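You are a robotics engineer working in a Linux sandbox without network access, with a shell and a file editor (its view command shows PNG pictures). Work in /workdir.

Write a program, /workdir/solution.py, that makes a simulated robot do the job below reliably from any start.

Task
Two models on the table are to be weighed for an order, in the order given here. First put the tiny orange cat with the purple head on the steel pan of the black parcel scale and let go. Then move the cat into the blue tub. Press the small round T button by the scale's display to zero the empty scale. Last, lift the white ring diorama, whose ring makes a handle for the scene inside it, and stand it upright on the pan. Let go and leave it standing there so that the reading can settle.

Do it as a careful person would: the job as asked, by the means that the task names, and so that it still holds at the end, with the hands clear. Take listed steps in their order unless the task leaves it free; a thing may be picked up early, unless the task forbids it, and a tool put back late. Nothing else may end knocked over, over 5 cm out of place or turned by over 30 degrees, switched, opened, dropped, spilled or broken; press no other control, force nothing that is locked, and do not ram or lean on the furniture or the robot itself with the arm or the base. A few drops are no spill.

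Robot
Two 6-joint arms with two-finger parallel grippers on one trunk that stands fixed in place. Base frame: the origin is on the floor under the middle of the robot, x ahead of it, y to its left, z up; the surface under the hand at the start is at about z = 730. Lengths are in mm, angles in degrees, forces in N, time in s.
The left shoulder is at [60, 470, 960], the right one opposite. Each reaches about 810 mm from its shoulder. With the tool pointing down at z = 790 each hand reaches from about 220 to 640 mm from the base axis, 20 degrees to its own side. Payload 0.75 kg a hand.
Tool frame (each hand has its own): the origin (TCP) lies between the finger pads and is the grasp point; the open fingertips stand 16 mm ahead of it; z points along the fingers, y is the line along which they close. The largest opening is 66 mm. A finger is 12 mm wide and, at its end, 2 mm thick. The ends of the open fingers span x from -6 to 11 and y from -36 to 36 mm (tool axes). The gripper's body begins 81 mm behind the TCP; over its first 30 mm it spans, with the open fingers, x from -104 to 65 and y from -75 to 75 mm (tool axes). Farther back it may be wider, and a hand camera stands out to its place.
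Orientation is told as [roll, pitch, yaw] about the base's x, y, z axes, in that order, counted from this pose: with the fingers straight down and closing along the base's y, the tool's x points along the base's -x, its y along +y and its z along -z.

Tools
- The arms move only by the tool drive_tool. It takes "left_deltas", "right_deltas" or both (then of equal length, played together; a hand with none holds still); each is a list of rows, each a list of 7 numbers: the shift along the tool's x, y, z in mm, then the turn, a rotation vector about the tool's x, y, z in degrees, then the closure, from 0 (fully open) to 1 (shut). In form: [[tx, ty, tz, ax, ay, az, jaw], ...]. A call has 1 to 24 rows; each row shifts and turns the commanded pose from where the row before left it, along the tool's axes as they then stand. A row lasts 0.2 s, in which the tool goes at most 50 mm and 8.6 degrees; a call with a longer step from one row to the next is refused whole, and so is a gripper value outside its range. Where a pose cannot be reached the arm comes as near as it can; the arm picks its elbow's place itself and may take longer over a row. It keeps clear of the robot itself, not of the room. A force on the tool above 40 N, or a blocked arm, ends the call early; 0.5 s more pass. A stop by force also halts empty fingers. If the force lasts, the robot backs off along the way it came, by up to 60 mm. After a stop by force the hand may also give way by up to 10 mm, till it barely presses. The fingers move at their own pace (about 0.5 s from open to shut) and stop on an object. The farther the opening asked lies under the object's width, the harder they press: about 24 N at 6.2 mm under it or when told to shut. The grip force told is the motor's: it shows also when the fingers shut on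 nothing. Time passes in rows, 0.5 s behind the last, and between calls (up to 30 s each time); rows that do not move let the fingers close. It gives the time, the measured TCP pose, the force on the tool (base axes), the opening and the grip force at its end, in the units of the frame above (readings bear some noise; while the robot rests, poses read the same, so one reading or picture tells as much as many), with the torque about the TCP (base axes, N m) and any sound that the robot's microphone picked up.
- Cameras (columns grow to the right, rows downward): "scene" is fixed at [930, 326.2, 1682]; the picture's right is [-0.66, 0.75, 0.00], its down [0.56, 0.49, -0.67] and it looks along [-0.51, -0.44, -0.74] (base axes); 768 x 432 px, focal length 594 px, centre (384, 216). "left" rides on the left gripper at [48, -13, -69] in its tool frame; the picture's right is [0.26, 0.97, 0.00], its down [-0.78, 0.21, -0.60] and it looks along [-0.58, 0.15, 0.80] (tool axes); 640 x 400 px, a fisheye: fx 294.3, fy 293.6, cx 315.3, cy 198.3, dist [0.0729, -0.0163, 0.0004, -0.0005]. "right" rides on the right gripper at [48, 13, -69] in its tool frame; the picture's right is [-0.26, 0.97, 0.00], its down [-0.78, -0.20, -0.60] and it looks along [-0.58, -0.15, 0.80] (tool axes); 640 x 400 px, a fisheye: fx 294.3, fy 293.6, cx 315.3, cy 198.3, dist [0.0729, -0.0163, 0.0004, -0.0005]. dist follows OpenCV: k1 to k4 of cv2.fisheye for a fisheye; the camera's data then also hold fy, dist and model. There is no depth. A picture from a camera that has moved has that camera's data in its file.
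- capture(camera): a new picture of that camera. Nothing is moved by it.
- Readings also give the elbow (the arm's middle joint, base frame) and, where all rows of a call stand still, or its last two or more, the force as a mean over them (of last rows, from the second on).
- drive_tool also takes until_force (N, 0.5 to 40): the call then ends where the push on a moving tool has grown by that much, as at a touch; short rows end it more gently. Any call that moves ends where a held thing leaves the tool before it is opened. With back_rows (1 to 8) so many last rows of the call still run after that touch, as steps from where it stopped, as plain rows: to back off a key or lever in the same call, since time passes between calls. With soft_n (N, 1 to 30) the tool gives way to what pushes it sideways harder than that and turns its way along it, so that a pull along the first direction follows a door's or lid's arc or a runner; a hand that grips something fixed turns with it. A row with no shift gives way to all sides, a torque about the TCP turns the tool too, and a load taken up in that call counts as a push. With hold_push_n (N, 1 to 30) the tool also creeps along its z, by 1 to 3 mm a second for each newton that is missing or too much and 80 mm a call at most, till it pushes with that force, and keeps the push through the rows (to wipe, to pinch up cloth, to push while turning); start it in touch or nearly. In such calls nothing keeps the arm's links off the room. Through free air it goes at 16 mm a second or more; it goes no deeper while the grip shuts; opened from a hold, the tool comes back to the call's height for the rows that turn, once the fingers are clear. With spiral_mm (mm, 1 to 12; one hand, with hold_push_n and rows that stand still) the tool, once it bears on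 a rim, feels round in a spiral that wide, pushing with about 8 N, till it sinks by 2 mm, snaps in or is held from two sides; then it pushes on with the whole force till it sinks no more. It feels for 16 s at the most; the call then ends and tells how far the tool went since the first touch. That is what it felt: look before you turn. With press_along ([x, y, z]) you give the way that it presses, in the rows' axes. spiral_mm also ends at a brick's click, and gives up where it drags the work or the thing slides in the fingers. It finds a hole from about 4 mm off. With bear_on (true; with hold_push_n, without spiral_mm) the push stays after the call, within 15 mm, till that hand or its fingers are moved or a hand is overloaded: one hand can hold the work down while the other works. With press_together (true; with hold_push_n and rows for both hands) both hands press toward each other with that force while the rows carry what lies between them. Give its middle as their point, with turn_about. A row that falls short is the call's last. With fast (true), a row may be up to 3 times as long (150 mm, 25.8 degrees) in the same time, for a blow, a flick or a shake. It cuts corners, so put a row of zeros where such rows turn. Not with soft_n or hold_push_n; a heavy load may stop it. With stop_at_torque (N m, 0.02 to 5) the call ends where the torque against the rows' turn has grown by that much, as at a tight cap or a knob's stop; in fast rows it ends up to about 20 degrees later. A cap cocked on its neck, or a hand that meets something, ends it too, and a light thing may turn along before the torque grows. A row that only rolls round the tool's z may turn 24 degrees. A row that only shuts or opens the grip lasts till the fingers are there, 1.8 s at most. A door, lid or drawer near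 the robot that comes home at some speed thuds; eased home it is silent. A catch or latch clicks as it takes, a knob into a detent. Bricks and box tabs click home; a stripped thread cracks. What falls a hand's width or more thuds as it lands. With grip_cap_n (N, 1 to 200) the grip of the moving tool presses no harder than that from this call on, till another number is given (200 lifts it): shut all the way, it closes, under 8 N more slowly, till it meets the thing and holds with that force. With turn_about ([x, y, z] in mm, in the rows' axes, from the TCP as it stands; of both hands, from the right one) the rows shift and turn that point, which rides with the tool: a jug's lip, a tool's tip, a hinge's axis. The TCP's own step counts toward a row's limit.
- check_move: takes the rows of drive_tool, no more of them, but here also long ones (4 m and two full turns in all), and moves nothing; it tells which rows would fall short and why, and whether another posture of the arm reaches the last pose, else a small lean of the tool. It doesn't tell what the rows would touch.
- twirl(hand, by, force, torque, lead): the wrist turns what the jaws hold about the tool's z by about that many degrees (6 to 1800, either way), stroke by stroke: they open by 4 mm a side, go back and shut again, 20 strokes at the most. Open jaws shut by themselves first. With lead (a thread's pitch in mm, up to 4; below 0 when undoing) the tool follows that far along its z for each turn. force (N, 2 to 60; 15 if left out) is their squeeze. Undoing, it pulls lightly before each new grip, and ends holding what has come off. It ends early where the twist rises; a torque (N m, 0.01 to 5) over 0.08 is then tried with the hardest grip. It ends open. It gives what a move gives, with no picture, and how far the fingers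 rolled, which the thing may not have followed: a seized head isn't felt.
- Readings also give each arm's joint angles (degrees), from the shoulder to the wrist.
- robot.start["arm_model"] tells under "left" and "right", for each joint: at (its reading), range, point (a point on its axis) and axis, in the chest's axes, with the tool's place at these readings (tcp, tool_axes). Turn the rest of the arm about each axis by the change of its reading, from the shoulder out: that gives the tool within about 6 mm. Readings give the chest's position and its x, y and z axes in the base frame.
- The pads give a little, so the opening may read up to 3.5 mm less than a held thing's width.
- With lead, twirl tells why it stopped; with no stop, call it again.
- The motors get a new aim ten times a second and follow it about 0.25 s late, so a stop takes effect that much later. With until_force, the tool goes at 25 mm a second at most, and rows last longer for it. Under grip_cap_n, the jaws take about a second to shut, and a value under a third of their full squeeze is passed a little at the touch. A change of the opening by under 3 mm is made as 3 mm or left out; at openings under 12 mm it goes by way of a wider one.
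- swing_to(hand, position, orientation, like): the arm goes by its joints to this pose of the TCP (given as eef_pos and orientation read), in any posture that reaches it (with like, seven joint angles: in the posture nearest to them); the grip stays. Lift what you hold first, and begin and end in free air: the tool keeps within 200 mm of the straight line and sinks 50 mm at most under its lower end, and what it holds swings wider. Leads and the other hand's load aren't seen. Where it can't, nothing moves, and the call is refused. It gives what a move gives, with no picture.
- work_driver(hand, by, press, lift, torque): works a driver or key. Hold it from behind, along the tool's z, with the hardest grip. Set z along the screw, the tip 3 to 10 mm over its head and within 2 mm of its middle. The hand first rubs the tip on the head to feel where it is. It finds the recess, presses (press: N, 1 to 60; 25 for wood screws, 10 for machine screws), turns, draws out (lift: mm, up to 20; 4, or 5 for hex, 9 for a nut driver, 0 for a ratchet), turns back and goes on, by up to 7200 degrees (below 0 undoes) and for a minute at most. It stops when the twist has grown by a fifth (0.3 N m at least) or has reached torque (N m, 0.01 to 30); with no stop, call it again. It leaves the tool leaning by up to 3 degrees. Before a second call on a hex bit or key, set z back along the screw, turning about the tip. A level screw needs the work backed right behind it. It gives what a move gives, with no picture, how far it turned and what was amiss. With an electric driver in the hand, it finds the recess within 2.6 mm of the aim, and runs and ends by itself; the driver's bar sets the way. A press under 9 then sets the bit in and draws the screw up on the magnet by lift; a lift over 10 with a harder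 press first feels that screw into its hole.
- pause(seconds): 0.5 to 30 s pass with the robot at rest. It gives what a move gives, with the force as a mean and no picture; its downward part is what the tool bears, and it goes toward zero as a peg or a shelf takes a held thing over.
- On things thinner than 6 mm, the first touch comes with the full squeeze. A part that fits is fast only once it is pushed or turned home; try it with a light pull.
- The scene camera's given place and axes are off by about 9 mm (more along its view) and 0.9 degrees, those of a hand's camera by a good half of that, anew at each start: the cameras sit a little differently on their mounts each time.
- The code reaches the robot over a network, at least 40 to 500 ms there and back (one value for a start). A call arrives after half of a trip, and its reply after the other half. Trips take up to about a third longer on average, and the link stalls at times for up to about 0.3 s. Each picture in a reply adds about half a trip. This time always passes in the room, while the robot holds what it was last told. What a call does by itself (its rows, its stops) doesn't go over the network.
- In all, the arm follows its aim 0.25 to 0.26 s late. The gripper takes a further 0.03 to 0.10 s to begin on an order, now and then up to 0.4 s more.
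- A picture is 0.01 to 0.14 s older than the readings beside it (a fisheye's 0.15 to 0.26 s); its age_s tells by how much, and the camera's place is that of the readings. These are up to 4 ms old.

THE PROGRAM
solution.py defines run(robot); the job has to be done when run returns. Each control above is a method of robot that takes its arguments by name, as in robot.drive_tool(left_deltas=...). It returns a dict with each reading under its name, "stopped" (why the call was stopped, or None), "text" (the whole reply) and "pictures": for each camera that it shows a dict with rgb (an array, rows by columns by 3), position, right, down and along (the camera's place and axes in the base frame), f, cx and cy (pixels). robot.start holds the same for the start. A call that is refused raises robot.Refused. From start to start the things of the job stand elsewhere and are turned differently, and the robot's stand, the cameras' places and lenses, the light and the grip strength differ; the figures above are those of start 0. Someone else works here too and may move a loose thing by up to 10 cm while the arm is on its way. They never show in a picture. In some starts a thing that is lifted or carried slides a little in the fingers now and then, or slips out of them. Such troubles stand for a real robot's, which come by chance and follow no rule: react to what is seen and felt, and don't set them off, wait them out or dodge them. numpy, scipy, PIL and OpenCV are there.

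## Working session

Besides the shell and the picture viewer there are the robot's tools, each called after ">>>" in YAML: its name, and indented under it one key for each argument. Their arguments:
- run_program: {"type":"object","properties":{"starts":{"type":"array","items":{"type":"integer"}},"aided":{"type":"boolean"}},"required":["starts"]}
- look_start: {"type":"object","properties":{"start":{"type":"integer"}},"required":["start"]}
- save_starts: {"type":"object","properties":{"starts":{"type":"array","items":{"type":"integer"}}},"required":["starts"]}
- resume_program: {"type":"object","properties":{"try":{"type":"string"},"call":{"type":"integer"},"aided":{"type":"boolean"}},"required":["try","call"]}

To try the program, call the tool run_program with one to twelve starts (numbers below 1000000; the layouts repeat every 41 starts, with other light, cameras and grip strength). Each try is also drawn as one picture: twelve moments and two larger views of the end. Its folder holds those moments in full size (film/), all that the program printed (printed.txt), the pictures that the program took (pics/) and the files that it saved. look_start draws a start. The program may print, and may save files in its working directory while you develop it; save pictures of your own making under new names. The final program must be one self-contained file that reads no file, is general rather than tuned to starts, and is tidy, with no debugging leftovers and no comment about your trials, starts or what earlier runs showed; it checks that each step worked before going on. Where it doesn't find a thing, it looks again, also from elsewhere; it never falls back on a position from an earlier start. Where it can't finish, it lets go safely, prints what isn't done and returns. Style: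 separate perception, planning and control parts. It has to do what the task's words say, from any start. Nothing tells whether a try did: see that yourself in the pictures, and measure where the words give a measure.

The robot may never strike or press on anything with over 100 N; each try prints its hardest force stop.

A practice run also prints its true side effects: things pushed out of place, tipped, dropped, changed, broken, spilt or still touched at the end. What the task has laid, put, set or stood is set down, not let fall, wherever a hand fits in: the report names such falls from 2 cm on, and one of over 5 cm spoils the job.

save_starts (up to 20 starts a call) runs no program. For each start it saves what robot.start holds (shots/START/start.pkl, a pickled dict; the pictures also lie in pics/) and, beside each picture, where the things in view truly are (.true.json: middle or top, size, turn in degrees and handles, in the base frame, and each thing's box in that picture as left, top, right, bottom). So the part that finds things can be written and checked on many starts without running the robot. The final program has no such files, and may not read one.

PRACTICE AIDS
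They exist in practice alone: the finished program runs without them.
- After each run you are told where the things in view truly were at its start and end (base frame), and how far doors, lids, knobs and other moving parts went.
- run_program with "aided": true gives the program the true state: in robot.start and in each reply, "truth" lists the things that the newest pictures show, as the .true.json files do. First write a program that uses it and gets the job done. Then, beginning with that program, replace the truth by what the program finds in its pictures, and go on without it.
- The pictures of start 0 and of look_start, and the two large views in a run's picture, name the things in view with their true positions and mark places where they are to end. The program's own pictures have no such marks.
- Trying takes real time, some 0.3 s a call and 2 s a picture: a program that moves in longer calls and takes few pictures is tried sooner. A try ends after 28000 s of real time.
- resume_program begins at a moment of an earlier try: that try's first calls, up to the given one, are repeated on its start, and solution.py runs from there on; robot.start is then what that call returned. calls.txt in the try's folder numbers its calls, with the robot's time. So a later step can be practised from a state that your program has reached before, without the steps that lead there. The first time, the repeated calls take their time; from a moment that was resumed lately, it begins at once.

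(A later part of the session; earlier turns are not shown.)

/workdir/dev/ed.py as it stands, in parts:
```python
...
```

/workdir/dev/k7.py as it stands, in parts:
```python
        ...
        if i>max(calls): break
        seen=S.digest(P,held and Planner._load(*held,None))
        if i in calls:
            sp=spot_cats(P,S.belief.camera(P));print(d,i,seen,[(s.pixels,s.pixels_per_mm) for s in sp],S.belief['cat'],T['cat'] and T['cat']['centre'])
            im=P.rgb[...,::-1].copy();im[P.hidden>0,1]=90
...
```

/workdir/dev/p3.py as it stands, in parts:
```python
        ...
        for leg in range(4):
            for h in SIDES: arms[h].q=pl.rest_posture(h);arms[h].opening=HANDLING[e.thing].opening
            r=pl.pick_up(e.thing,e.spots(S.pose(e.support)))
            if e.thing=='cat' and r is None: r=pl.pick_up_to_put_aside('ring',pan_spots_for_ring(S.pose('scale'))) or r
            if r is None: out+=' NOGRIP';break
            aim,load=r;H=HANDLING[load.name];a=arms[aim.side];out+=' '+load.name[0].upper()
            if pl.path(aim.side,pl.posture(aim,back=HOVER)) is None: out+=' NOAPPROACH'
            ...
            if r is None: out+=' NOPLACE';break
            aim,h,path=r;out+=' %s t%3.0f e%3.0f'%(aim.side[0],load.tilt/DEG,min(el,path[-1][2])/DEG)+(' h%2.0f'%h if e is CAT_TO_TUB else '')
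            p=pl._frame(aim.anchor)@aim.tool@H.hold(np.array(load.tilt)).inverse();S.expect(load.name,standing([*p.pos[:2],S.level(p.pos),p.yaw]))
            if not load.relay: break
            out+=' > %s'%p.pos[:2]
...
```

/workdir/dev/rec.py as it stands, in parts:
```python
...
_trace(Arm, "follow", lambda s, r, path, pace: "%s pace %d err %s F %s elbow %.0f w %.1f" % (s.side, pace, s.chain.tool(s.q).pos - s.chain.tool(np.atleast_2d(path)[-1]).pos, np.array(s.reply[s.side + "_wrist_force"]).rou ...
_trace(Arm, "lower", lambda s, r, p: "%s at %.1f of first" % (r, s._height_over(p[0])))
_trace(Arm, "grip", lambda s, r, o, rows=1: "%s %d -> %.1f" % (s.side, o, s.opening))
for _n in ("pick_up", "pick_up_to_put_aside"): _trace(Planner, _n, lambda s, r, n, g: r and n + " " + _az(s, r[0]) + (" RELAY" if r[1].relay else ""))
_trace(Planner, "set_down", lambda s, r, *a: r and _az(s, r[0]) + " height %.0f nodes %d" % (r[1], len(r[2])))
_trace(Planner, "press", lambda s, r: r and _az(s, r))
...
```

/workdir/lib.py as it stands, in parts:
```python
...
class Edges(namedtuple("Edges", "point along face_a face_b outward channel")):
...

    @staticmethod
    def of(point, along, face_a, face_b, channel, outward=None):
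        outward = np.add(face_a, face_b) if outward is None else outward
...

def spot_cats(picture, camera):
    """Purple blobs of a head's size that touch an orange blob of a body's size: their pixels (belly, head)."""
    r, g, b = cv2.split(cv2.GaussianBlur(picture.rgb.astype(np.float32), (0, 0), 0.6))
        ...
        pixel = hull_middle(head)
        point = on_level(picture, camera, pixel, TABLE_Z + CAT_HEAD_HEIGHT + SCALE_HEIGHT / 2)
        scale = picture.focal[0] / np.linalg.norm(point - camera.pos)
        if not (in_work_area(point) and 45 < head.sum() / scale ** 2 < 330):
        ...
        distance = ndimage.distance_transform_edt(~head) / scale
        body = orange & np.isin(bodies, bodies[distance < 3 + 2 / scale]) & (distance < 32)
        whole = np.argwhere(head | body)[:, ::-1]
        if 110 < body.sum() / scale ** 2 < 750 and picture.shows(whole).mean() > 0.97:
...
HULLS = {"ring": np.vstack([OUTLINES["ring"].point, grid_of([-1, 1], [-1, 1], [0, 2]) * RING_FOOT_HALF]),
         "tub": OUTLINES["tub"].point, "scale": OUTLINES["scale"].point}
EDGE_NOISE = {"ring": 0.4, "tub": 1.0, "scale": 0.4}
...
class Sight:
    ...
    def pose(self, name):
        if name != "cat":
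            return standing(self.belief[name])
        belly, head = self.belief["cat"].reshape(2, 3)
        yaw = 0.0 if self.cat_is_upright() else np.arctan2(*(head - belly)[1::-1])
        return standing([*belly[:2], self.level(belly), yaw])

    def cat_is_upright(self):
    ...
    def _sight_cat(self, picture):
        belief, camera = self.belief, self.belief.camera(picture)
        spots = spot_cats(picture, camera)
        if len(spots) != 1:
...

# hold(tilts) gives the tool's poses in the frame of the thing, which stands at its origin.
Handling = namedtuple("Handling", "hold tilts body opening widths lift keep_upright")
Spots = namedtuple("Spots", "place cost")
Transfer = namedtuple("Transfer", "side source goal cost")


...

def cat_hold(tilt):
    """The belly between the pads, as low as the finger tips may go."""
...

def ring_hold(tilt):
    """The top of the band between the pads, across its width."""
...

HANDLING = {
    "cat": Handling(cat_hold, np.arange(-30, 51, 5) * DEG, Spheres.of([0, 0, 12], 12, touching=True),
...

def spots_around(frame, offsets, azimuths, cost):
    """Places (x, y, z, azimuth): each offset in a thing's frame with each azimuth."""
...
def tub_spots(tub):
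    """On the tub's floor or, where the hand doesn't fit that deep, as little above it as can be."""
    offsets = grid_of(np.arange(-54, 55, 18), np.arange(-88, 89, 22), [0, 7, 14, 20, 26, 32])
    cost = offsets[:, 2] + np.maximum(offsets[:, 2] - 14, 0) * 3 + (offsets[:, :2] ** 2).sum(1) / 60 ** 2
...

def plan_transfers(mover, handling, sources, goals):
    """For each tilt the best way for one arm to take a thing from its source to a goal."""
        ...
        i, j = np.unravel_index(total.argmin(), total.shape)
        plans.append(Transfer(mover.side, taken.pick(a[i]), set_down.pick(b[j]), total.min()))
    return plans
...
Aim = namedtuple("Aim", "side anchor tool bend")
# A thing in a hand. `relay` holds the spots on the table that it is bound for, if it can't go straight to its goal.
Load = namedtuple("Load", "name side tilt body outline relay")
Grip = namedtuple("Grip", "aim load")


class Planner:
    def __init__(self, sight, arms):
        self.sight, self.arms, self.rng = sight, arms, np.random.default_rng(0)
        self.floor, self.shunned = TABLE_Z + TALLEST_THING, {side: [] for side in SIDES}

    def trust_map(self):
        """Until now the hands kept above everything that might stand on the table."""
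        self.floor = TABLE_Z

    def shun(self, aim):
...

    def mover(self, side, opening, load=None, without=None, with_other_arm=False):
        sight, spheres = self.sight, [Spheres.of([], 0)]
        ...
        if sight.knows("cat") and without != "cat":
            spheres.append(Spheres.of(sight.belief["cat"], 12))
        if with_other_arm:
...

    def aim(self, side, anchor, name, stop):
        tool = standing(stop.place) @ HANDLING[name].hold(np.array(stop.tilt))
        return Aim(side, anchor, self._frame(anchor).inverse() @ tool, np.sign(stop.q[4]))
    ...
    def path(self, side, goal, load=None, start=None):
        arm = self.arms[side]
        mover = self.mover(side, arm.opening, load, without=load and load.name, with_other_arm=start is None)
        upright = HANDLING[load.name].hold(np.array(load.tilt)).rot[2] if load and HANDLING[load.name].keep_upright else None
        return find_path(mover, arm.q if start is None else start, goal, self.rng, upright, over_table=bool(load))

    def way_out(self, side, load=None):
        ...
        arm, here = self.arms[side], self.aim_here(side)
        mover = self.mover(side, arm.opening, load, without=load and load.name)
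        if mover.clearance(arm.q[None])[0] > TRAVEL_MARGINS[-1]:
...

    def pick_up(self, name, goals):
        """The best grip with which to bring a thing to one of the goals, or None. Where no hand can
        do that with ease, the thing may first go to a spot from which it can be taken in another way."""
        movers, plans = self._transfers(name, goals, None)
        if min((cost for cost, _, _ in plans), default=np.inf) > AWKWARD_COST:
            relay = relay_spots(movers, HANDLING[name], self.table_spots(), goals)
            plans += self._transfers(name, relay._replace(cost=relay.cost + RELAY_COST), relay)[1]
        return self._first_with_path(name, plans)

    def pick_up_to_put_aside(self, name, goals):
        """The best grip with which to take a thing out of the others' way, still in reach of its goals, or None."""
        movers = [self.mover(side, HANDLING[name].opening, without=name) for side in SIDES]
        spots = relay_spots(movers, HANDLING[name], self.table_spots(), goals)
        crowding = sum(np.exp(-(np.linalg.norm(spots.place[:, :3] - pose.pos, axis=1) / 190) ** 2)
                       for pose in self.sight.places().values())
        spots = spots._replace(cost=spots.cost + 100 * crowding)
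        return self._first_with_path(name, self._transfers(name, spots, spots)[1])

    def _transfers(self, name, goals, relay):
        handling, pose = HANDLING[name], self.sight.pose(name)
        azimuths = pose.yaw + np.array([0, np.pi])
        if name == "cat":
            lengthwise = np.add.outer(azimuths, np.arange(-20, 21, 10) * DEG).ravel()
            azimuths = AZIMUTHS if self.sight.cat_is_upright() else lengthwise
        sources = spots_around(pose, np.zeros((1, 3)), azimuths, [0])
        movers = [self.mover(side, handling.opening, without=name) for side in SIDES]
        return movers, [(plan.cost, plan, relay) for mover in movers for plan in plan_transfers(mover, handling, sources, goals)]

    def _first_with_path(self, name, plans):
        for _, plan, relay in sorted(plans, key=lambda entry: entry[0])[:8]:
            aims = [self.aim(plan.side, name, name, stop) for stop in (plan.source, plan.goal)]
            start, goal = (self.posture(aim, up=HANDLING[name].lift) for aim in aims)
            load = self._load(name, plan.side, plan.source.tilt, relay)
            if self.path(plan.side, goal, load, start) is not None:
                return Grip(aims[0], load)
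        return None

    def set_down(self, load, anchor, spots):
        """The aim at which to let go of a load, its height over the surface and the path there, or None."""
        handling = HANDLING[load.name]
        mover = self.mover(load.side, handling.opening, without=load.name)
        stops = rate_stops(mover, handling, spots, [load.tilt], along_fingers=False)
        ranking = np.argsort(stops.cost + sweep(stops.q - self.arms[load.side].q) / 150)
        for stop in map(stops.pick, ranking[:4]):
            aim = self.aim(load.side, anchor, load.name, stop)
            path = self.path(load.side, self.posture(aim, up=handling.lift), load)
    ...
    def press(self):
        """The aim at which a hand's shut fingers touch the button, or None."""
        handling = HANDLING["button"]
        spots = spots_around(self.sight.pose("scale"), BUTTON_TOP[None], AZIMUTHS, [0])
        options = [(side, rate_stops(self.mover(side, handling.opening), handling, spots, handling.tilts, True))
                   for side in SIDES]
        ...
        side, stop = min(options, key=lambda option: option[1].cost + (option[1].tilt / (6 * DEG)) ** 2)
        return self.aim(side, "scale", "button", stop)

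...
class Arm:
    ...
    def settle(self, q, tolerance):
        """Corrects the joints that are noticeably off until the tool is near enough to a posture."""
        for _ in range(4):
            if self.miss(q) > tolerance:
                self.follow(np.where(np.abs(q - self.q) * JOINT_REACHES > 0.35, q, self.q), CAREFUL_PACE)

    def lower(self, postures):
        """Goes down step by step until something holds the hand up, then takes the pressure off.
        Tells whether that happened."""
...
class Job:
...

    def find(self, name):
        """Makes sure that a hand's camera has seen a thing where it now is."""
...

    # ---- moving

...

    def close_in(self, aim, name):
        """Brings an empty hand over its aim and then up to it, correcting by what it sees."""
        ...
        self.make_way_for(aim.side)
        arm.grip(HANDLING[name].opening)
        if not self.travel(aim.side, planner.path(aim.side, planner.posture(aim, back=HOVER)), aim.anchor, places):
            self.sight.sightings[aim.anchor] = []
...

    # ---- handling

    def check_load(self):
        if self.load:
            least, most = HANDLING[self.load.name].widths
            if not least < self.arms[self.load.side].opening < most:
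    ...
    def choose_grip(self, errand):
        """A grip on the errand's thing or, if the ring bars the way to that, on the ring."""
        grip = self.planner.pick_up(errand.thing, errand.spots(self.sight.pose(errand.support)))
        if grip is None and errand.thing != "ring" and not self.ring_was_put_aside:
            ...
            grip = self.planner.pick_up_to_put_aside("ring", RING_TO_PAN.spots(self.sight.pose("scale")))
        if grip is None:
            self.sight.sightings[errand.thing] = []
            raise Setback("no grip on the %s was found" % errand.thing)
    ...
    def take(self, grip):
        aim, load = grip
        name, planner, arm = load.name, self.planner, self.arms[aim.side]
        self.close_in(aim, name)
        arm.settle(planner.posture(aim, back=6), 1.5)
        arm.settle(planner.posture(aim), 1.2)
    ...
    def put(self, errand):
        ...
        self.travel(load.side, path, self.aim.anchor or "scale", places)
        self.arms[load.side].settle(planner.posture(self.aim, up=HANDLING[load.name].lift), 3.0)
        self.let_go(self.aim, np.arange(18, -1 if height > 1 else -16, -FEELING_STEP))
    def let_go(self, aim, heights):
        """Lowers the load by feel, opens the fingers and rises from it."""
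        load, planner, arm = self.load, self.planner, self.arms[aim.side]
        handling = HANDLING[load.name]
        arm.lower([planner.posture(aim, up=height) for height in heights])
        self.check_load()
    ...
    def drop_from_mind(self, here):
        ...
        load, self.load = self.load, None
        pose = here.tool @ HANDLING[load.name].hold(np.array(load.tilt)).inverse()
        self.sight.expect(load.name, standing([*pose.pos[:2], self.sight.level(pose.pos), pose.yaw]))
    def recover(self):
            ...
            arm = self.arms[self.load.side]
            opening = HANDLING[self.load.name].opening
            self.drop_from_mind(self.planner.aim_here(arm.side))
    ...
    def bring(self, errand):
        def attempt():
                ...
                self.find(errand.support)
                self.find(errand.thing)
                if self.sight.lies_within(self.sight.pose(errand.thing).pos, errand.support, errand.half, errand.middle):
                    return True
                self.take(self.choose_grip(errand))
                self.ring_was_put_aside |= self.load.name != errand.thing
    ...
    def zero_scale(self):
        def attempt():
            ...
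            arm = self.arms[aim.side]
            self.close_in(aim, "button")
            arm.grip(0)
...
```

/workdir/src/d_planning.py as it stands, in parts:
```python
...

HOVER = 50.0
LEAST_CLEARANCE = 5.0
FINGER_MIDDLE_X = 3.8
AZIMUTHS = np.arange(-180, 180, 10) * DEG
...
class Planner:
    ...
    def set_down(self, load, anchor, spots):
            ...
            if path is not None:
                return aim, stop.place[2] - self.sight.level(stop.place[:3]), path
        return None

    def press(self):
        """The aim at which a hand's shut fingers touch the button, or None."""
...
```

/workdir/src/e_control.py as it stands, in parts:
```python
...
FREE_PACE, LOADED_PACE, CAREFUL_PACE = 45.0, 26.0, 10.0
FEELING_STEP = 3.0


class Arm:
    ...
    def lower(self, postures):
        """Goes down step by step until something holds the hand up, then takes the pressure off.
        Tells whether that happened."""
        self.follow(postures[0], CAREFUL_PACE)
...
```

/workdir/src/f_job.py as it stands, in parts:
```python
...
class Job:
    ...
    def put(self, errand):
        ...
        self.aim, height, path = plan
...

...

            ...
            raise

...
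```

```bash
cd /workdir && export OMP_NUM_THREADS=1 && python3 - <<'E'
import sys;sys.path[:0]=['dev']
from ed import F
with F('c_perception.py') as f:
    f.rep('''def spot_cats(picture, camera):
    """Purple blobs of a head's size that touch an orange blob of a body's size: their pixels (belly, head)."""''','''def spot_cats(picture, camera, level):
    """Purple blobs of a head's size that touch an orange blob of a body's size: their pixels (belly, head).
    `level` tells the height of the surface under a point."""''')
    f.cut('''        point = on_level(picture, camera, pixel, TABLE_Z + CAT_HEAD_HEIGHT + SCALE_HEIGHT / 2)''','''        scale = picture.focal[0]''','''        point = on_level(picture, camera, pixel, TABLE_Z + SCALE_HEIGHT + CAT_HEAD_HEIGHT)
        point = on_level(picture, camera, pixel, level(point) + CAT_HEAD_HEIGHT)
''')
    f.rep('''        body = orange & np.isin(bodies, bodies[distance < 3 + 2 / scale]) & (distance < 32)
''','''        neck = np.bincount(bodies[orange & (distance < 3 + 2 / scale)], minlength=1).argmax()
        body = orange & (bodies == neck) & (distance < 32)
''')
    f.rep("spots = spot_cats(picture, camera)","spots = spot_cats(picture, camera, self.level)")
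    f.rep('''        if name != "cat":
            return standing(self.belief[name])
        belly, head = self.belief["cat"].reshape(2, 3)
        yaw = 0.0 if self.cat_is_upright() else np.arctan2(*(head - belly)[1::-1])
        return standing([*belly[:2], self.level(belly), yaw])
''','''        """Where a thing stands. "head" is the point under the cat's head."""
        if name in OUTLINES:
            return standing(self.belief[name])
        belly, head = self.belief["cat"].reshape(2, 3)
        yaw = 0.0 if self.cat_is_upright() else np.arctan2(*(head - belly)[1::-1])
        return standing([*(head if name == "head" else belly)[:2], self.level(belly), yaw])
''')
with F('d_planning.py') as f:
    f.rep('''# hold(tilts) gives the tool's poses in the frame of the thing, which stands at its origin.
Handling = namedtuple("Handling", "hold tilts body opening widths lift keep_upright")
Spots = namedtuple("Spots", "place cost")
Transfer = namedtuple("Transfer", "side source goal cost")
''','''# One way to take hold of a thing. hold(tilts) gives the tool's poses in the frame of the anchor.
Handling = namedtuple("Handling", "thing anchor hold tilts body opening widths lift keep_upright cost")
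Spots = namedtuple("Spots", "place cost")
# `relay` holds the spots on the table that the thing is bound for, if it doesn't go straight to its goal.
Transfer = namedtuple("Transfer", "handling side source goal cost relay")
''')
    f.rep("def cat_hold(tilt):","def belly_hold(tilt):")
    f.rep('''def ring_hold(tilt):''','''def head_hold(tilt):
    """The head between the pads: the cat hangs lower, so the hand needn't go as deep into the tub."""
    turn, in_tool = tool_turn(0.0, tilt), np.array([FINGER_MIDDLE_X, 0, FINGER_TIP_Z - 9])
    return Pose(turn, (CAT_HEAD_HEIGHT - 1) * UP - turn @ in_tool)


def ring_hold(tilt):''')
    f.cut('''HANDLING = {''','''def spots_around''','''BY_BELLY = Handling("cat", "cat", belly_hold, np.arange(-30, 51, 5) * DEG, Spheres.of([0, 0, 12], 12, touching=True),
                    opening=48.0, widths=(6.0, 30.0), lift=50.0, keep_upright=False, cost=0.0)
BY_HEAD = BY_BELLY._replace(anchor="head", hold=head_hold, body=Spheres.of([0, 0, 15], 15, touching=True), cost=10.0)
BY_BAND = Handling("ring", "ring", ring_hold, np.arange(-55, 66, 5) * DEG, ring_spheres(),
                   opening=FULL_OPENING, widths=(36.0, 52.0), lift=32.0, keep_upright=True, cost=0.0)
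WITH_TIPS = Handling("scale", "scale", button_hold, np.arange(-20, 21, 10) * DEG, Spheres.of([0, 0, 4], 4, touching=True),
                     opening=FULL_OPENING, widths=None, lift=HOVER, keep_upright=False, cost=0.0)


''')
    f.rep("[0, 7, 14, 20, 26, 32])","[0, 7, 13, 19, 26, 33])")
    f.rep("def plan_transfers(mover, handling, sources, goals):","def plan_transfers(mover, handling, sources, goals, relay):")
    f.rep("plans.append(Transfer(mover.side, taken.pick(a[i]), set_down.pick(b[j]), total.min()))",
          "plans.append(Transfer(handling, mover.side, taken.pick(a[i]), set_down.pick(b[j]), total.min() + handling.cost, relay))")
    f.rep('''# A thing in a hand. `relay` holds the spots on the table that it is bound for, if it can't go straight to its goal.
Load = namedtuple("Load", "name side tilt body outline relay")
Grip = namedtuple("Grip", "aim load")
''','''Grip = namedtuple("Grip", "aim load")


class Load:
    """A thing in a hand, with its pose and shape in the tool's frame."""

    def __init__(self, handling, side, tilt, relay=None):
        self.handling, self.name, self.side, self.tilt, self.relay = handling, handling.thing, side, tilt, relay
        self.in_tool = handling.hold(np.array(tilt)).inverse()
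        self.body = handling.body.placed(self.in_tool)
        self.outline = self.in_tool.apply(HULLS[self.name])
''')
    f.cut('''    def mover(self, side, opening, load=None''','''            spheres.append(Spheres.of(sight.belief''','''    def mover(self, side, opening, load=None, without=(), with_other_arm=False):
        sight, spheres = self.sight, [Spheres.of([], 0)]
        things = {name: pose for name, pose in sight.places().items() if name not in without and not (load and name == load.name)}
        if "cat" in things:
''')
    f.rep('''    def aim(self, side, anchor, name, stop):
        tool = standing(stop.place) @ HANDLING[name].hold(np.array(stop.tilt))''','''    def aim(self, side, anchor, handling, stop):
        tool = standing(stop.place) @ handling.hold(np.array(stop.tilt))''')
    f.rep('''        mover = self.mover(side, arm.opening, load, without=load and load.name, with_other_arm=start is None)
        upright = HANDLING[load.name].hold(np.array(load.tilt)).rot[2] if load and HANDLING[load.name].keep_upright else None
''','''        mover = self.mover(side, arm.opening, load, with_other_arm=start is None)
        upright = load.in_tool.rot @ UP if load and load.handling.keep_upright else None
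''')
    f.rep("mover = self.mover(side, arm.opening, load, without=load and load.name)","mover = self.mover(side, arm.opening, load)")
    f.cut('''    @staticmethod
    def _load(''','''        stops = rate_stops(mover, handling, spots, [load.tilt]''','''    def pick_up(self, name, goals):
        """The best grip with which to bring a thing to one of the goals, or None."""
        return self._first_with_path(self._ways_to_bring(name, goals, [name]))

    def ring_bars_the_way(self, name, goals):
        return name != "ring" and bool(self._ways_to_bring(name, goals, [name, "ring"]))

    def pick_up_ring_to_put_aside(self, goals):
        """The best grip with which to take the ring out of the way, still in reach of its goals, or None."""
        movers = [self.mover(side, BY_BAND.opening, without=["ring"]) for side in SIDES]
        spots = relay_spots(movers, BY_BAND, self.table_spots(), goals)
        crowding = sum(np.exp(-(np.linalg.norm(spots.place[:, :3] - pose.pos, axis=1) / 190) ** 2)
                       for pose in self.sight.places().values())
        spots = spots._replace(cost=spots.cost + 100 * crowding)
        return self._first_with_path(self._transfers(movers, BY_BAND, spots, spots))

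    def _ways_to_bring(self, name, goals, without):
        """Where no hand can do it with ease, the thing may first go to a spot where it can be taken in another way."""
        handlings = [BY_BAND] if name == "ring" else [BY_BELLY, BY_HEAD] if self.sight.cat_is_upright() else [BY_BELLY]
        movers = [self.mover(side, handlings[0].opening, without=without) for side in SIDES]
        plans = [plan for handling in handlings for plan in self._transfers(movers, handling, goals, None)]
        if min((plan.cost for plan in plans), default=np.inf) > AWKWARD_COST:
            for handling in handlings:
                relay = relay_spots(movers, handling, self.table_spots(), goals)
                plans += self._transfers(movers, handling, relay._replace(cost=relay.cost + RELAY_COST), relay)
        return plans

    def _transfers(self, movers, handling, goals, relay):
        pose = self.sight.pose(handling.anchor)
        azimuths = pose.yaw + np.array([0, np.pi])
        if handling.thing == "cat":
            lengthwise = np.add.outer(azimuths, np.arange(-20, 21, 10) * DEG).ravel()
            azimuths = AZIMUTHS if self.sight.cat_is_upright() else lengthwise
        sources = spots_around(pose, np.zeros((1, 3)), azimuths, [0])
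        return [plan for mover in movers for plan in plan_transfers(mover, handling, sources, goals, relay)]

    def _first_with_path(self, plans):
        for handling, side, source, goal, _, relay in sorted(plans, key=lambda plan: plan.cost)[:8]:
            aims = [self.aim(side, handling.anchor, handling, stop) for stop in (source, goal)]
            start, end = (self.posture(aim, up=handling.lift) for aim in aims)
            load = Load(handling, side, source.tilt, relay)
            if self.path(side, end, load, start) is not None:
                return Grip(aims[0], load)
        return None

    def set_down(self, load, anchor, spots):
        """The aim at which to let go of a load, its height over the surface and the path there, or None."""
        handling = load.handling
        mover = self.mover(load.side, handling.opening, without=[load.name])
''')
    f.rep("aim = self.aim(load.side, anchor, load.name, stop)","aim = self.aim(load.side, anchor, handling, stop)")
    f.rep('''        handling = HANDLING["button"]
''','')
    f.rep("rate_stops(self.mover(side, handling.opening), handling, spots, handling.tilts, True))","rate_stops(self.mover(side, FULL_OPENING), WITH_TIPS, spots, WITH_TIPS.tilts, True))")
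    f.rep('''self.aim(side, "scale", "button", stop)''','''self.aim(side, "scale", WITH_TIPS, stop)''')
with F('c_perception.py') as f:
    f.rep('''"scale": OUTLINES["scale"].point}''','''"scale": OUTLINES["scale"].point,
         "cat": grid_of([-16, 16], [-16, 16], [-6, CAT_HEIGHT])}''')
with F('e_control.py') as f:
    f.rep('''        """Corrects the joints that are noticeably off until the tool is near enough to a posture."""
        for _ in range(4):
            if self.miss(q) > tolerance:
                self.follow(np.where(np.abs(q - self.q) * JOINT_REACHES > 0.35, q, self.q), CAREFUL_PACE)
''','''        """Corrects the joints that are noticeably off until the tool is near enough to a posture.
        Sticking joints jump, so the tolerance grows with each correction."""
        for allowance in tolerance + 0.35 * np.arange(8):
            if self.miss(q) < allowance:
                return
            self.follow(np.where(np.abs(q - self.q) * JOINT_REACHES > 0.35, q, self.q), CAREFUL_PACE)
''')
with F('f_job.py') as f:
    f.cut('''    def find(self, name):''','''    # ---- moving''','''    def search(self, name, cameras, looks):
        """Looks from new sides until one of the cameras has seen a thing where it now is; tells whether it has."""
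        for count in range(looks):
            if set(self.sight.sightings[name]) & set(cameras):
                break
            nearest = self.sight.knows(name) and self.sight.pose(name).pos[1] < 0
            side = SIDES[(nearest + count // 2) % 2]
            if name not in self.look_from_elsewhere(side, name, NEAR_VIEW, stray=25 * max(count - 1, 0)):
                self.look("scene")
        return bool(set(self.sight.sightings[name]) & set(cameras))

    def find(self, name):
        """Makes sure that a hand's camera has seen a thing, first around its last place and then anywhere."""
        if not self.search(name, SIDES, 8):
            if not self.sight.sightings[name]:
                self.sight.forget(name)
            if not self.search(name, SIDES, 8):
                raise Unfinished("the %s can't be found" % name)

    def has_arrived(self, errand):
        """The tub's walls may hide the cat; then it counts that it was let go in there and shows nowhere else."""
        def is_there():
            return self.sight.knows(errand.thing) and self.sight.lies_within(
                self.sight.pose(errand.thing).pos, errand.support, errand.half, errand.middle)
        if is_there() and not self.search(errand.thing, ("scene", *SIDES), 6) and errand.support != "tub":
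            self.find(errand.thing)
        return is_there()

''')
    f.rep("def close_in(self, aim, name):","def close_in(self, aim, handling):")
    f.cut('''        arm.grip(HANDLING[name].opening)
        if not self.travel''','''    # ---- handling''','''        arm.grip(handling.opening)
        if not self.travel(aim.side, planner.path(aim.side, planner.posture(aim, back=HOVER)), handling.thing, places):
            self.sight.sightings[handling.thing] = []
            raise Setback("the %s is not in sight from above it" % handling.thing)
        arm.settle(planner.posture(aim, back=HOVER), 3.0)
        arm.settle(planner.posture(aim, back=22), 2.0)
        self.watch(aim.side, handling.thing, places)

''')
    f.rep("least, most = HANDLING[self.load.name].widths","least, most = self.load.handling.widths")
    f.cut('''        grip = self.planner.pick_up(errand.thing''','''        if grip is None:
            self.sight''','''        goals = errand.spots(self.sight.pose(errand.support))
        grip = self.planner.pick_up(errand.thing, goals)
        if grip is None and not self.ring_was_put_aside and self.planner.ring_bars_the_way(errand.thing, goals):
            self.find("ring")
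            grip = self.planner.pick_up_ring_to_put_aside(RING_TO_PAN.spots(self.sight.pose("scale")))
''')
    f.rep('''        name, planner, arm = load.name, self.planner, self.arms[aim.side]
        self.close_in(aim, name)
        arm.settle(planner.posture(aim, back=6), 1.5)''','''        planner, arm = self.planner, self.arms[aim.side]
        self.close_in(aim, load.handling)
        arm.settle(planner.posture(aim, back=6), 2.0)''')
    f.rep("up=HANDLING[name].lift)","up=load.handling.lift)")
    f.rep("up=HANDLING[load.name].lift), 3.0)","up=load.handling.lift), 3.0)")
    f.rep('''        load, planner, arm = self.load, self.planner, self.arms[aim.side]
        handling = HANDLING[load.name]
''','''        handling, planner, arm = self.load.handling, self.planner, self.arms[aim.side]
''')
    f.rep("pose = here.tool @ HANDLING[load.name].hold(np.array(load.tilt)).inverse()","pose = here.tool @ load.in_tool")
    f.rep("opening = HANDLING[self.load.name].opening","opening = self.load.handling.opening")
    f.rep('''                self.find(errand.thing)
                if self.sight.lies_within(self.sight.pose(errand.thing).pos, errand.support, errand.half, errand.middle):
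                    return True
''','''                if self.has_arrived(errand):
                    return True
                self.find(errand.thing)
''')
    f.rep('''self.close_in(aim, "button")''','''self.close_in(aim, WITH_TIPS)''')
E
sed -i 's/^for _n in ("pick_up", "pick_up_to_put_aside").*/for _n in ("pick_up", "pick_up_ring_to_put_aside"): _trace(Planner, _n, lambda s, r, *a: r and r[1].handling.anchor + " " + _az(s, r[0]) + (" RELAY" if r[1].relay else ""))/' dev/rec.py
sed -i 's/Planner._load(\*held,None)/Load(BY_BELLY if held[0]=="cat" else BY_BAND,*held[1:])/' dev/k3.py dev/k4.py dev/k7.py
sed -i 's/spot_cats(P,S.belief.camera(P))/spot_cats(P,S.belief.camera(P),S.level)/' dev/k7.py
python3 - <<'E'
s=open('dev/p3.py').read()
s=s.replace("HANDLING[e.thing].opening","48 if e.thing=='cat' else 66").replace("if e.thing=='cat' and r is None: r=pl.pick_up_to_put_aside('ring',","if r is None and pl.ring_bars_the_way(e.thing,e.spots(S.pose(e.support))): r=pl.pick_up_ring_to_put_aside(").replace("H=HANDLING[load.name]","H=load.handling").replace("load.name[0].upper()","H.anchor[0].upper()").replace("if not load.relay: break","if not load.relay: break")
open('dev/p3.py','w').write(s)
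E
sh dev/build.sh; grep -n HANDLING lib.py dev/rec.py dev/p1.py; (python3 dev/p3.py $(seq 0 20) > dev/p3a.txt 2>&1 &  python3 dev/p3.py $(seq 21 40) > dev/p3b.txt 2>&1; wait); cat dev/p3a.txt dev/p3b.txt
```

```text
dev/p1.py:24:        H=HANDLING[name];room=Room({k:v for k,v in th.items() if k!=name},g,835,none)
 0 | C l t 25 e 45 > [370. -70.] C r t  0 e 65 | H r t-30 e 38 h13 | R r t-55 e 37 35s
 1 | C r t  5 e 49 | H r t-30 e 37 h13 | R r t 50 e 44 20s
 2 | C l t 40 e 47 | C r t 35 e 43 h 0 | R r t-55 e 42 7s
 3 | C l t 30 e 43 | C r t  5 e 43 h 0 | R r t-45 e 37 10s
 4 | C r t 25 e 50 | C r t 40 e 41 h 0 | R l t 65 e 40 11s
 5 | C r t 45 e 54 | H r t-25 e 36 h 0 | R l t 65 e 40 16s
 6 | C r t-30 e 75 | H r t-30 e 36 h13 | R l t 65 e 40 17s
 7 | C r t 35 e 49 | H r t-25 e 39 h 7 | R r t-25 e 42 14s
 8 | C r t  5 e 58 | C r t 35 e 45 h 0 | R l t 55 e 41 13s
 9 | H l t 35 e 45 | C r t 40 e 47 h 0 | R r t-45 e 40 7s
10 | C r t 20 e 44 | H r t 25 e 32 h13 | R r t-25 e 45 20s
11 | C l t 45 e 48 | H r t 30 e 37 h19 | R r t-45 e 38 14s
12 | C r t  0 e 56 | C r t 20 e 39 h 0 | R l t 55 e 41 13s
13 | C r t  0 e 49 | H r t 25 e 35 h13 | R l t 25 e 41 > [370. -10.] R r t 10 e 43 26s
14 | C l t  0 e 60 > [310. 110.] C r t 15 e 32 | C r t  0 e 47 h 0 | R r t-15 e 48 36s
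15 | C r t  5 e 46 | C r t 20 e 42 h 0 | R r t-35 e 44 12s
16 | C l t 45 e 46 | C r t 40 e 44 h 0 | R r t-55 e 40 6s
17 | H r t 35 e 34 | H r t 30 e 31 h19 | R r t-10 e 31 21s
18 | C r t 30 e 40 | C r t 20 e 46 h 0 | R r t-15 e 45 16s
19 | C r t 20 e 47 | H r t 40 e 32 h13 | R r t 50 e 41 18s
20 | C r t  0 e 61 | H r t 40 e 41 h 7 | R r t 25 e 46 26s
21 | C r t 15 e 44 | C r t 15 e 48 h 0 | R l t 35 e 43 > [340. -40.] R r t  0 e 49 23s
22 | C r t 30 e 46 | H r t-25 e 32 h 0 | R l t 40 e 45 > [370. -40.] R r t  5 e 47 22s
23 | C r t 35 e 47 | H r t-20 e 37 h 0 | R l t 65 e 39 8s
24 | C l t 45 e 49 | H r t 40 e 41 h13 | R l t 65 e 40 24s
25 | C r t 10 e 51 | H r t 35 e 35 h 0 | R r t-40 e 43 19s
26 | C l t 30 e 43 | H r t-30 e 37 h13 | R l t 55 e 41 22s
27 | C r t 40 e 49 | H r t-20 e 38 h 0 | R r t-50 e 43 9s
28 | C r t 40 e 51 | C r t 40 e 42 h 0 | R l t 40 e 41 > [370. -10.] R r t 15 e 47 15s
29 | C r t-20 e 47 | H r t-20 e 35 h 0 | R l t 65 e 42 11s
30 | C r t 20 e 37 | H r t 30 e 34 h19 | R r t 15 e 46 13s
31 | C l t 40 e 47 | H r t 30 e 36 h19 | R l t 65 e 42 13s
32 | C r t 50 e 49 | H r t-30 e 41 h13 | R r t-35 e 43 16s
33 | C l t  5 e 80 > [370. 110.] C r t 35 e 49 | H r t 30 e 36 h19 | R r t 35 e 45 29s
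34 | C r t 20 e 47 | C r t 40 e 43 h 0 | R r t-55 e 37 11s
35 | C l t  0 e 93 > [310. 140.] C r t 25 e 37 | C r t 40 e 42 h 0 | R r t-15 e 43 38s
36 | C r t 15 e 39 | H r t-25 e 36 h 7 | R r t-15 e 46 23s
37 | C r t 35 e 46 | C r t 35 e 46 h 0 | R r t 25 e 44 11s
38 | C r t 25 e 44 | H r t-25 e 34 h 7 | R l t 65 e 42 20s
39 | C r t 40 e 70 | H r t 30 e 38 h 0 | R l t 65 e 40 8s
40 | C l t  5 e 83 > [310.  80.] C r t 15 e 45 | C r t 40 e 42 h 0 | R r t-50 e 38 33s
```

```bash
cd /workdir && export OMP_NUM_THREADS=1 && python3 - <<'E'
import sys;sys.path[:0]=['dev']
from ed import F
with F('d_planning.py') as f:
    f.rep('''        """The aim at which to let go of a load, its height over the surface and the path there, or None."""''','''        """The aim at which to let go of a load and the path to above it, or None."""''')
    f.rep("return aim, stop.place[2] - self.sight.level(stop.place[:3]), path","return aim, path")
    f.rep('''    def press(self):''','''    def descent(self, load, aim, start):
        """Postures straight down from `start` mm over an aim: until the load would be well inside the
        surface under it, or as far as the hand has room."""
        foot = (self._frame(aim.anchor) @ aim.tool @ load.in_tool).pos
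        height = foot[2] - self.sight.level(foot)
        ups = np.arange(start, -height - OVERTRAVEL, -FEELING_STEP)
        postures = np.array([self.posture(aim, up=up) for up in ups])
        gaps = self.mover(load.side, load.handling.opening, load).clearance(postures, may_touch=True)
        tight = np.flatnonzero((gaps < LEAST_CLEARANCE / 2) & (ups < -1) & (ups > 1 - height))
        return postures[:tight[0]] if tight.size else postures

    def press(self):''')
    f.rep('''HOVER = 50.0
''','''HOVER = 50.0
FEELING_STEP, OVERTRAVEL = 3.0, 16.0
''')
with F('e_control.py') as f:
    f.rep("FEELING_STEP = 3.0\n","")
    f.rep('''        """Goes down step by step until something holds the hand up, then takes the pressure off.
        Tells whether that happened."""''','''        """Goes down step by step until something holds the hand up, then takes the pressure off."""''')
    f.rep('''                return True
        return False
''','''                return
''')
with F('f_job.py') as f:
    f.rep("self.aim, height, path = plan","self.aim, path = plan")
    f.rep("self.let_go(self.aim, np.arange(18, -1 if height > 1 else -16, -FEELING_STEP))","self.let_go(planner.descent(load, self.aim, 18))")
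    f.cut('''    def let_go(self, aim, heights):''','''    def drop_from_mind''','''    def let_go(self, descent):
        """Lowers the load by feel, opens the fingers and rises from it."""
        handling, arm = self.load.handling, self.arms[self.load.side]
        arm.lower(descent)
        self.check_load()
        here = self.planner.aim_here(arm.side)
        self.drop_from_mind(here)
        arm.grip(handling.opening, rows=5)
        arm.follow(self.planner.posture(here, up=handling.lift), CAREFUL_PACE)
        self.look(arm.side)

''')
    f.rep("np.arange(6, -16, -FEELING_STEP)","np.arange(6, -OVERTRAVEL, -FEELING_STEP)")
    f.rep('''                here = self.planner.aim_here(self.load.side)
                self.let_go(here, np.arange(-FEELING_STEP, TABLE_Z - here.tool.pos[2], -FEELING_STEP))
''','''                self.let_go(self.planner.descent(self.load, self.planner.aim_here(self.load.side), 0))
''')
E
sed -i 's/" height %.0f nodes %d" % (r\[1\], len(r\[2\]))/" nodes %d" % len(r[1])/; s/lambda s, r, p: "%s at %.1f of first" % (r, s._height_over(p\[0\]))/lambda s, r, p: "%d steps, at %.1f of first, %.1f over last" % (len(p), _ho(s, p[0]), _ho(s, p[-1]))/' dev/rec.py
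python3 - <<'E'
s=open('dev/p3.py').read()
s=s.replace("aim,h,path=r;","aim,path=r;D=pl.descent(load,aim,18);f=(a.chain.tool(D[-1])@load.in_tool).pos;h=f[2]-S.level(f);")
open('dev/p3.py','w').write(s)
E
sh dev/build.sh; (python3 dev/p3.py 0 1 10 11 17 > dev/p3a.txt 2>&1 &  python3 dev/p3.py 19 26 30 31 33 > dev/p3b.txt 2>&1; wait); cat dev/p3a.txt dev/p3b.txt
```

```text
 0 | C l t 25 e 45 > [370. -70.] C r t  0 e 65 | H r t-30 e 38 h-14 | R r t-55 e 37 36s
 1 | C r t  5 e 49 | H r t-30 e 37 h-14 | R r t 50 e 44 20s
10 | C r t 20 e 44 | H r t 25 e 32 h 7 | R r t-25 e 45 20s
11 | C l t 45 e 48 | H r t 30 e 37 h16 | R r t-45 e 38 15s
17 | H r t 35 e 34 | H r t 30 e 31 h13 | R r t-10 e 31 21s
19 | C r t 20 e 47 | H r t 40 e 32 h-14 | R r t 50 e 41 19s
26 | C l t 30 e 43 | H r t-30 e 37 h-14 | R l t 55 e 41 23s
30 | C r t 20 e 37 | H r t 30 e 34 h13 | R r t 15 e 46 13s
31 | C l t 40 e 47 | H r t 30 e 36 h16 | R l t 65 e 42 13s
33 | C l t  5 e 80 > [370. 110.] C r t 35 e 49 | H r t 30 e 36 h16 | R r t 35 e 45 30s
```

```bash
cd /workdir && export OMP_NUM_THREADS=1 && cat > dev/k8.py <<'E'
# perception replay: counts, resets and errors
from rp import *
for d in sys.argv[1:]:
    g=pictures(load('runs/'+d));S,arms=next(g);cnt=dict.fromkeys(NAMES,0);rs=[];err={k:[] for k in NAMES}
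    for i,P,held,T in g:
        if i>150: break
        seen=S.digest(P,held and Load(BY_BELLY if held[0]=="cat" else BY_BAND,*held[1:]))
        if held: S.forget(held[0])
        for k in seen:
            cnt[k]+=1;e=S.pose(k).pos[:2]-T[k]['centre'][:2] if T[k] else None
            if len(S.sightings[k])==1: rs.append('%d%s:%s%s'%(i,P.camera[0],k,e))
            if e is not None and i>36: err[k].append(e)
    print(d,cnt,{k:(np.mean(v,0),np.std(v,0)) for k,v in err.items() if v and k in('tub','scale')},'\n   ',' '.join(rs),flush=True)
E
(python3 dev/k8.py 010_start7 010_start33 010_start13 & python3 dev/k8.py 009_start4 010_start2 010_start26; wait) | sed 's/array//g; s/  */ /g'
```

```text
009_start4 {'scale': 17, 'ring': 21, 'tub': 31, 'cat': 25} {'scale': (([ 3.8, -5.3]), ([0.7, 1. ])), 'tub': (([ 2.3, -1.3]), ([0.3, 0.5]))} 
 0s:ring[ -5.6 -17.1] 0s:tub[ -1.7 -13. ] 0s:cat[ -2.6 -21.1] 0r:scale[-7.6 -6.3] 12r:scale[ 15.2 -19.3] 29l:ring[19.2 -3.8] 79r:cat[ 1.3 -3.7] 122r:cat[-0.7 -1.2]
010_start7 {'scale': 25, 'ring': 30, 'tub': 37, 'cat': 28} {'scale': (([4.3, 6.8]), ([0.4, 0.3])), 'tub': (([ 5.3, 10.3]), ([0.6, 0.4]))} 
 0s:scale[23.6 18. ] 0s:ring[23.5 19.6] 0s:cat[23.4 15.7] 12r:tub[2.2 7.4] 121s:cat[-2.5 7.2]
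010_start2 {'scale': 28, 'ring': 27, 'tub': 34, 'cat': 16} {'scale': (([ 5.5, -0.1]), ([0.3, 0.3])), 'tub': (([ 2.9, -4.9]), ([0.3, 0.2]))} 
 0s:scale[-13.9 20.4] 0s:ring[-9.1 14.7] 0s:tub[-14.4 13.8] 0l:cat[-3.4 1.4] 15r:ring[-15. -0.2] 27l:ring[18.9 -3.5] 68r:cat[5.3 0.6] 104r:cat[3.9 1.5]
010_start33 {'scale': 25, 'ring': 23, 'tub': 28, 'cat': 22} {'scale': (([-3.5, -1. ]), ([0.1, 0.3])), 'tub': (([-3.2, -1.7]), ([0.2, 0.4]))} 
 0s:scale[-11.5 -18.2] 0s:ring[ -6.5 -16.6] 0s:tub[ -9.5 -16.7] 0s:cat[ -3.2 -21.8] 41s:cat[ 2. -5.9] 81l:cat[-1.2 -2. ] 131r:cat[-3.9 3.7]
010_start26 {'scale': 19, 'ring': 21, 'tub': 31, 'cat': 24} {'scale': (([0.6, 2.9]), ([0.2, 0.3])), 'tub': (([0.8, 6. ]), ([0.2, 0.4]))} 
 0s:ring[-10.1 -7.5] 0s:tub[-8.3 -2.7] 0s:cat[-9.2 -9.4] 7r:scale[-0.5 2.5] 74l:cat[-0.5 0.1] 122r:cat[3.3 7.4]
010_start13 {'scale': 17, 'ring': 21, 'tub': 26, 'cat': 18} {'scale': (([ 0.6, -2.5]), ([0.4, 0.2])), 'tub': (([ 2.3, -0.9]), ([0.4, 0.2]))} 
 0s:ring[ 14.9 -13.9] 0s:tub[19.4 -8.8] 0l:scale[11.6 -9.6] 0l:cat[ 10.2 -10. ] 73r:cat[-1.2 -2.9] 106r:cat[-8.9 -2.9]
```

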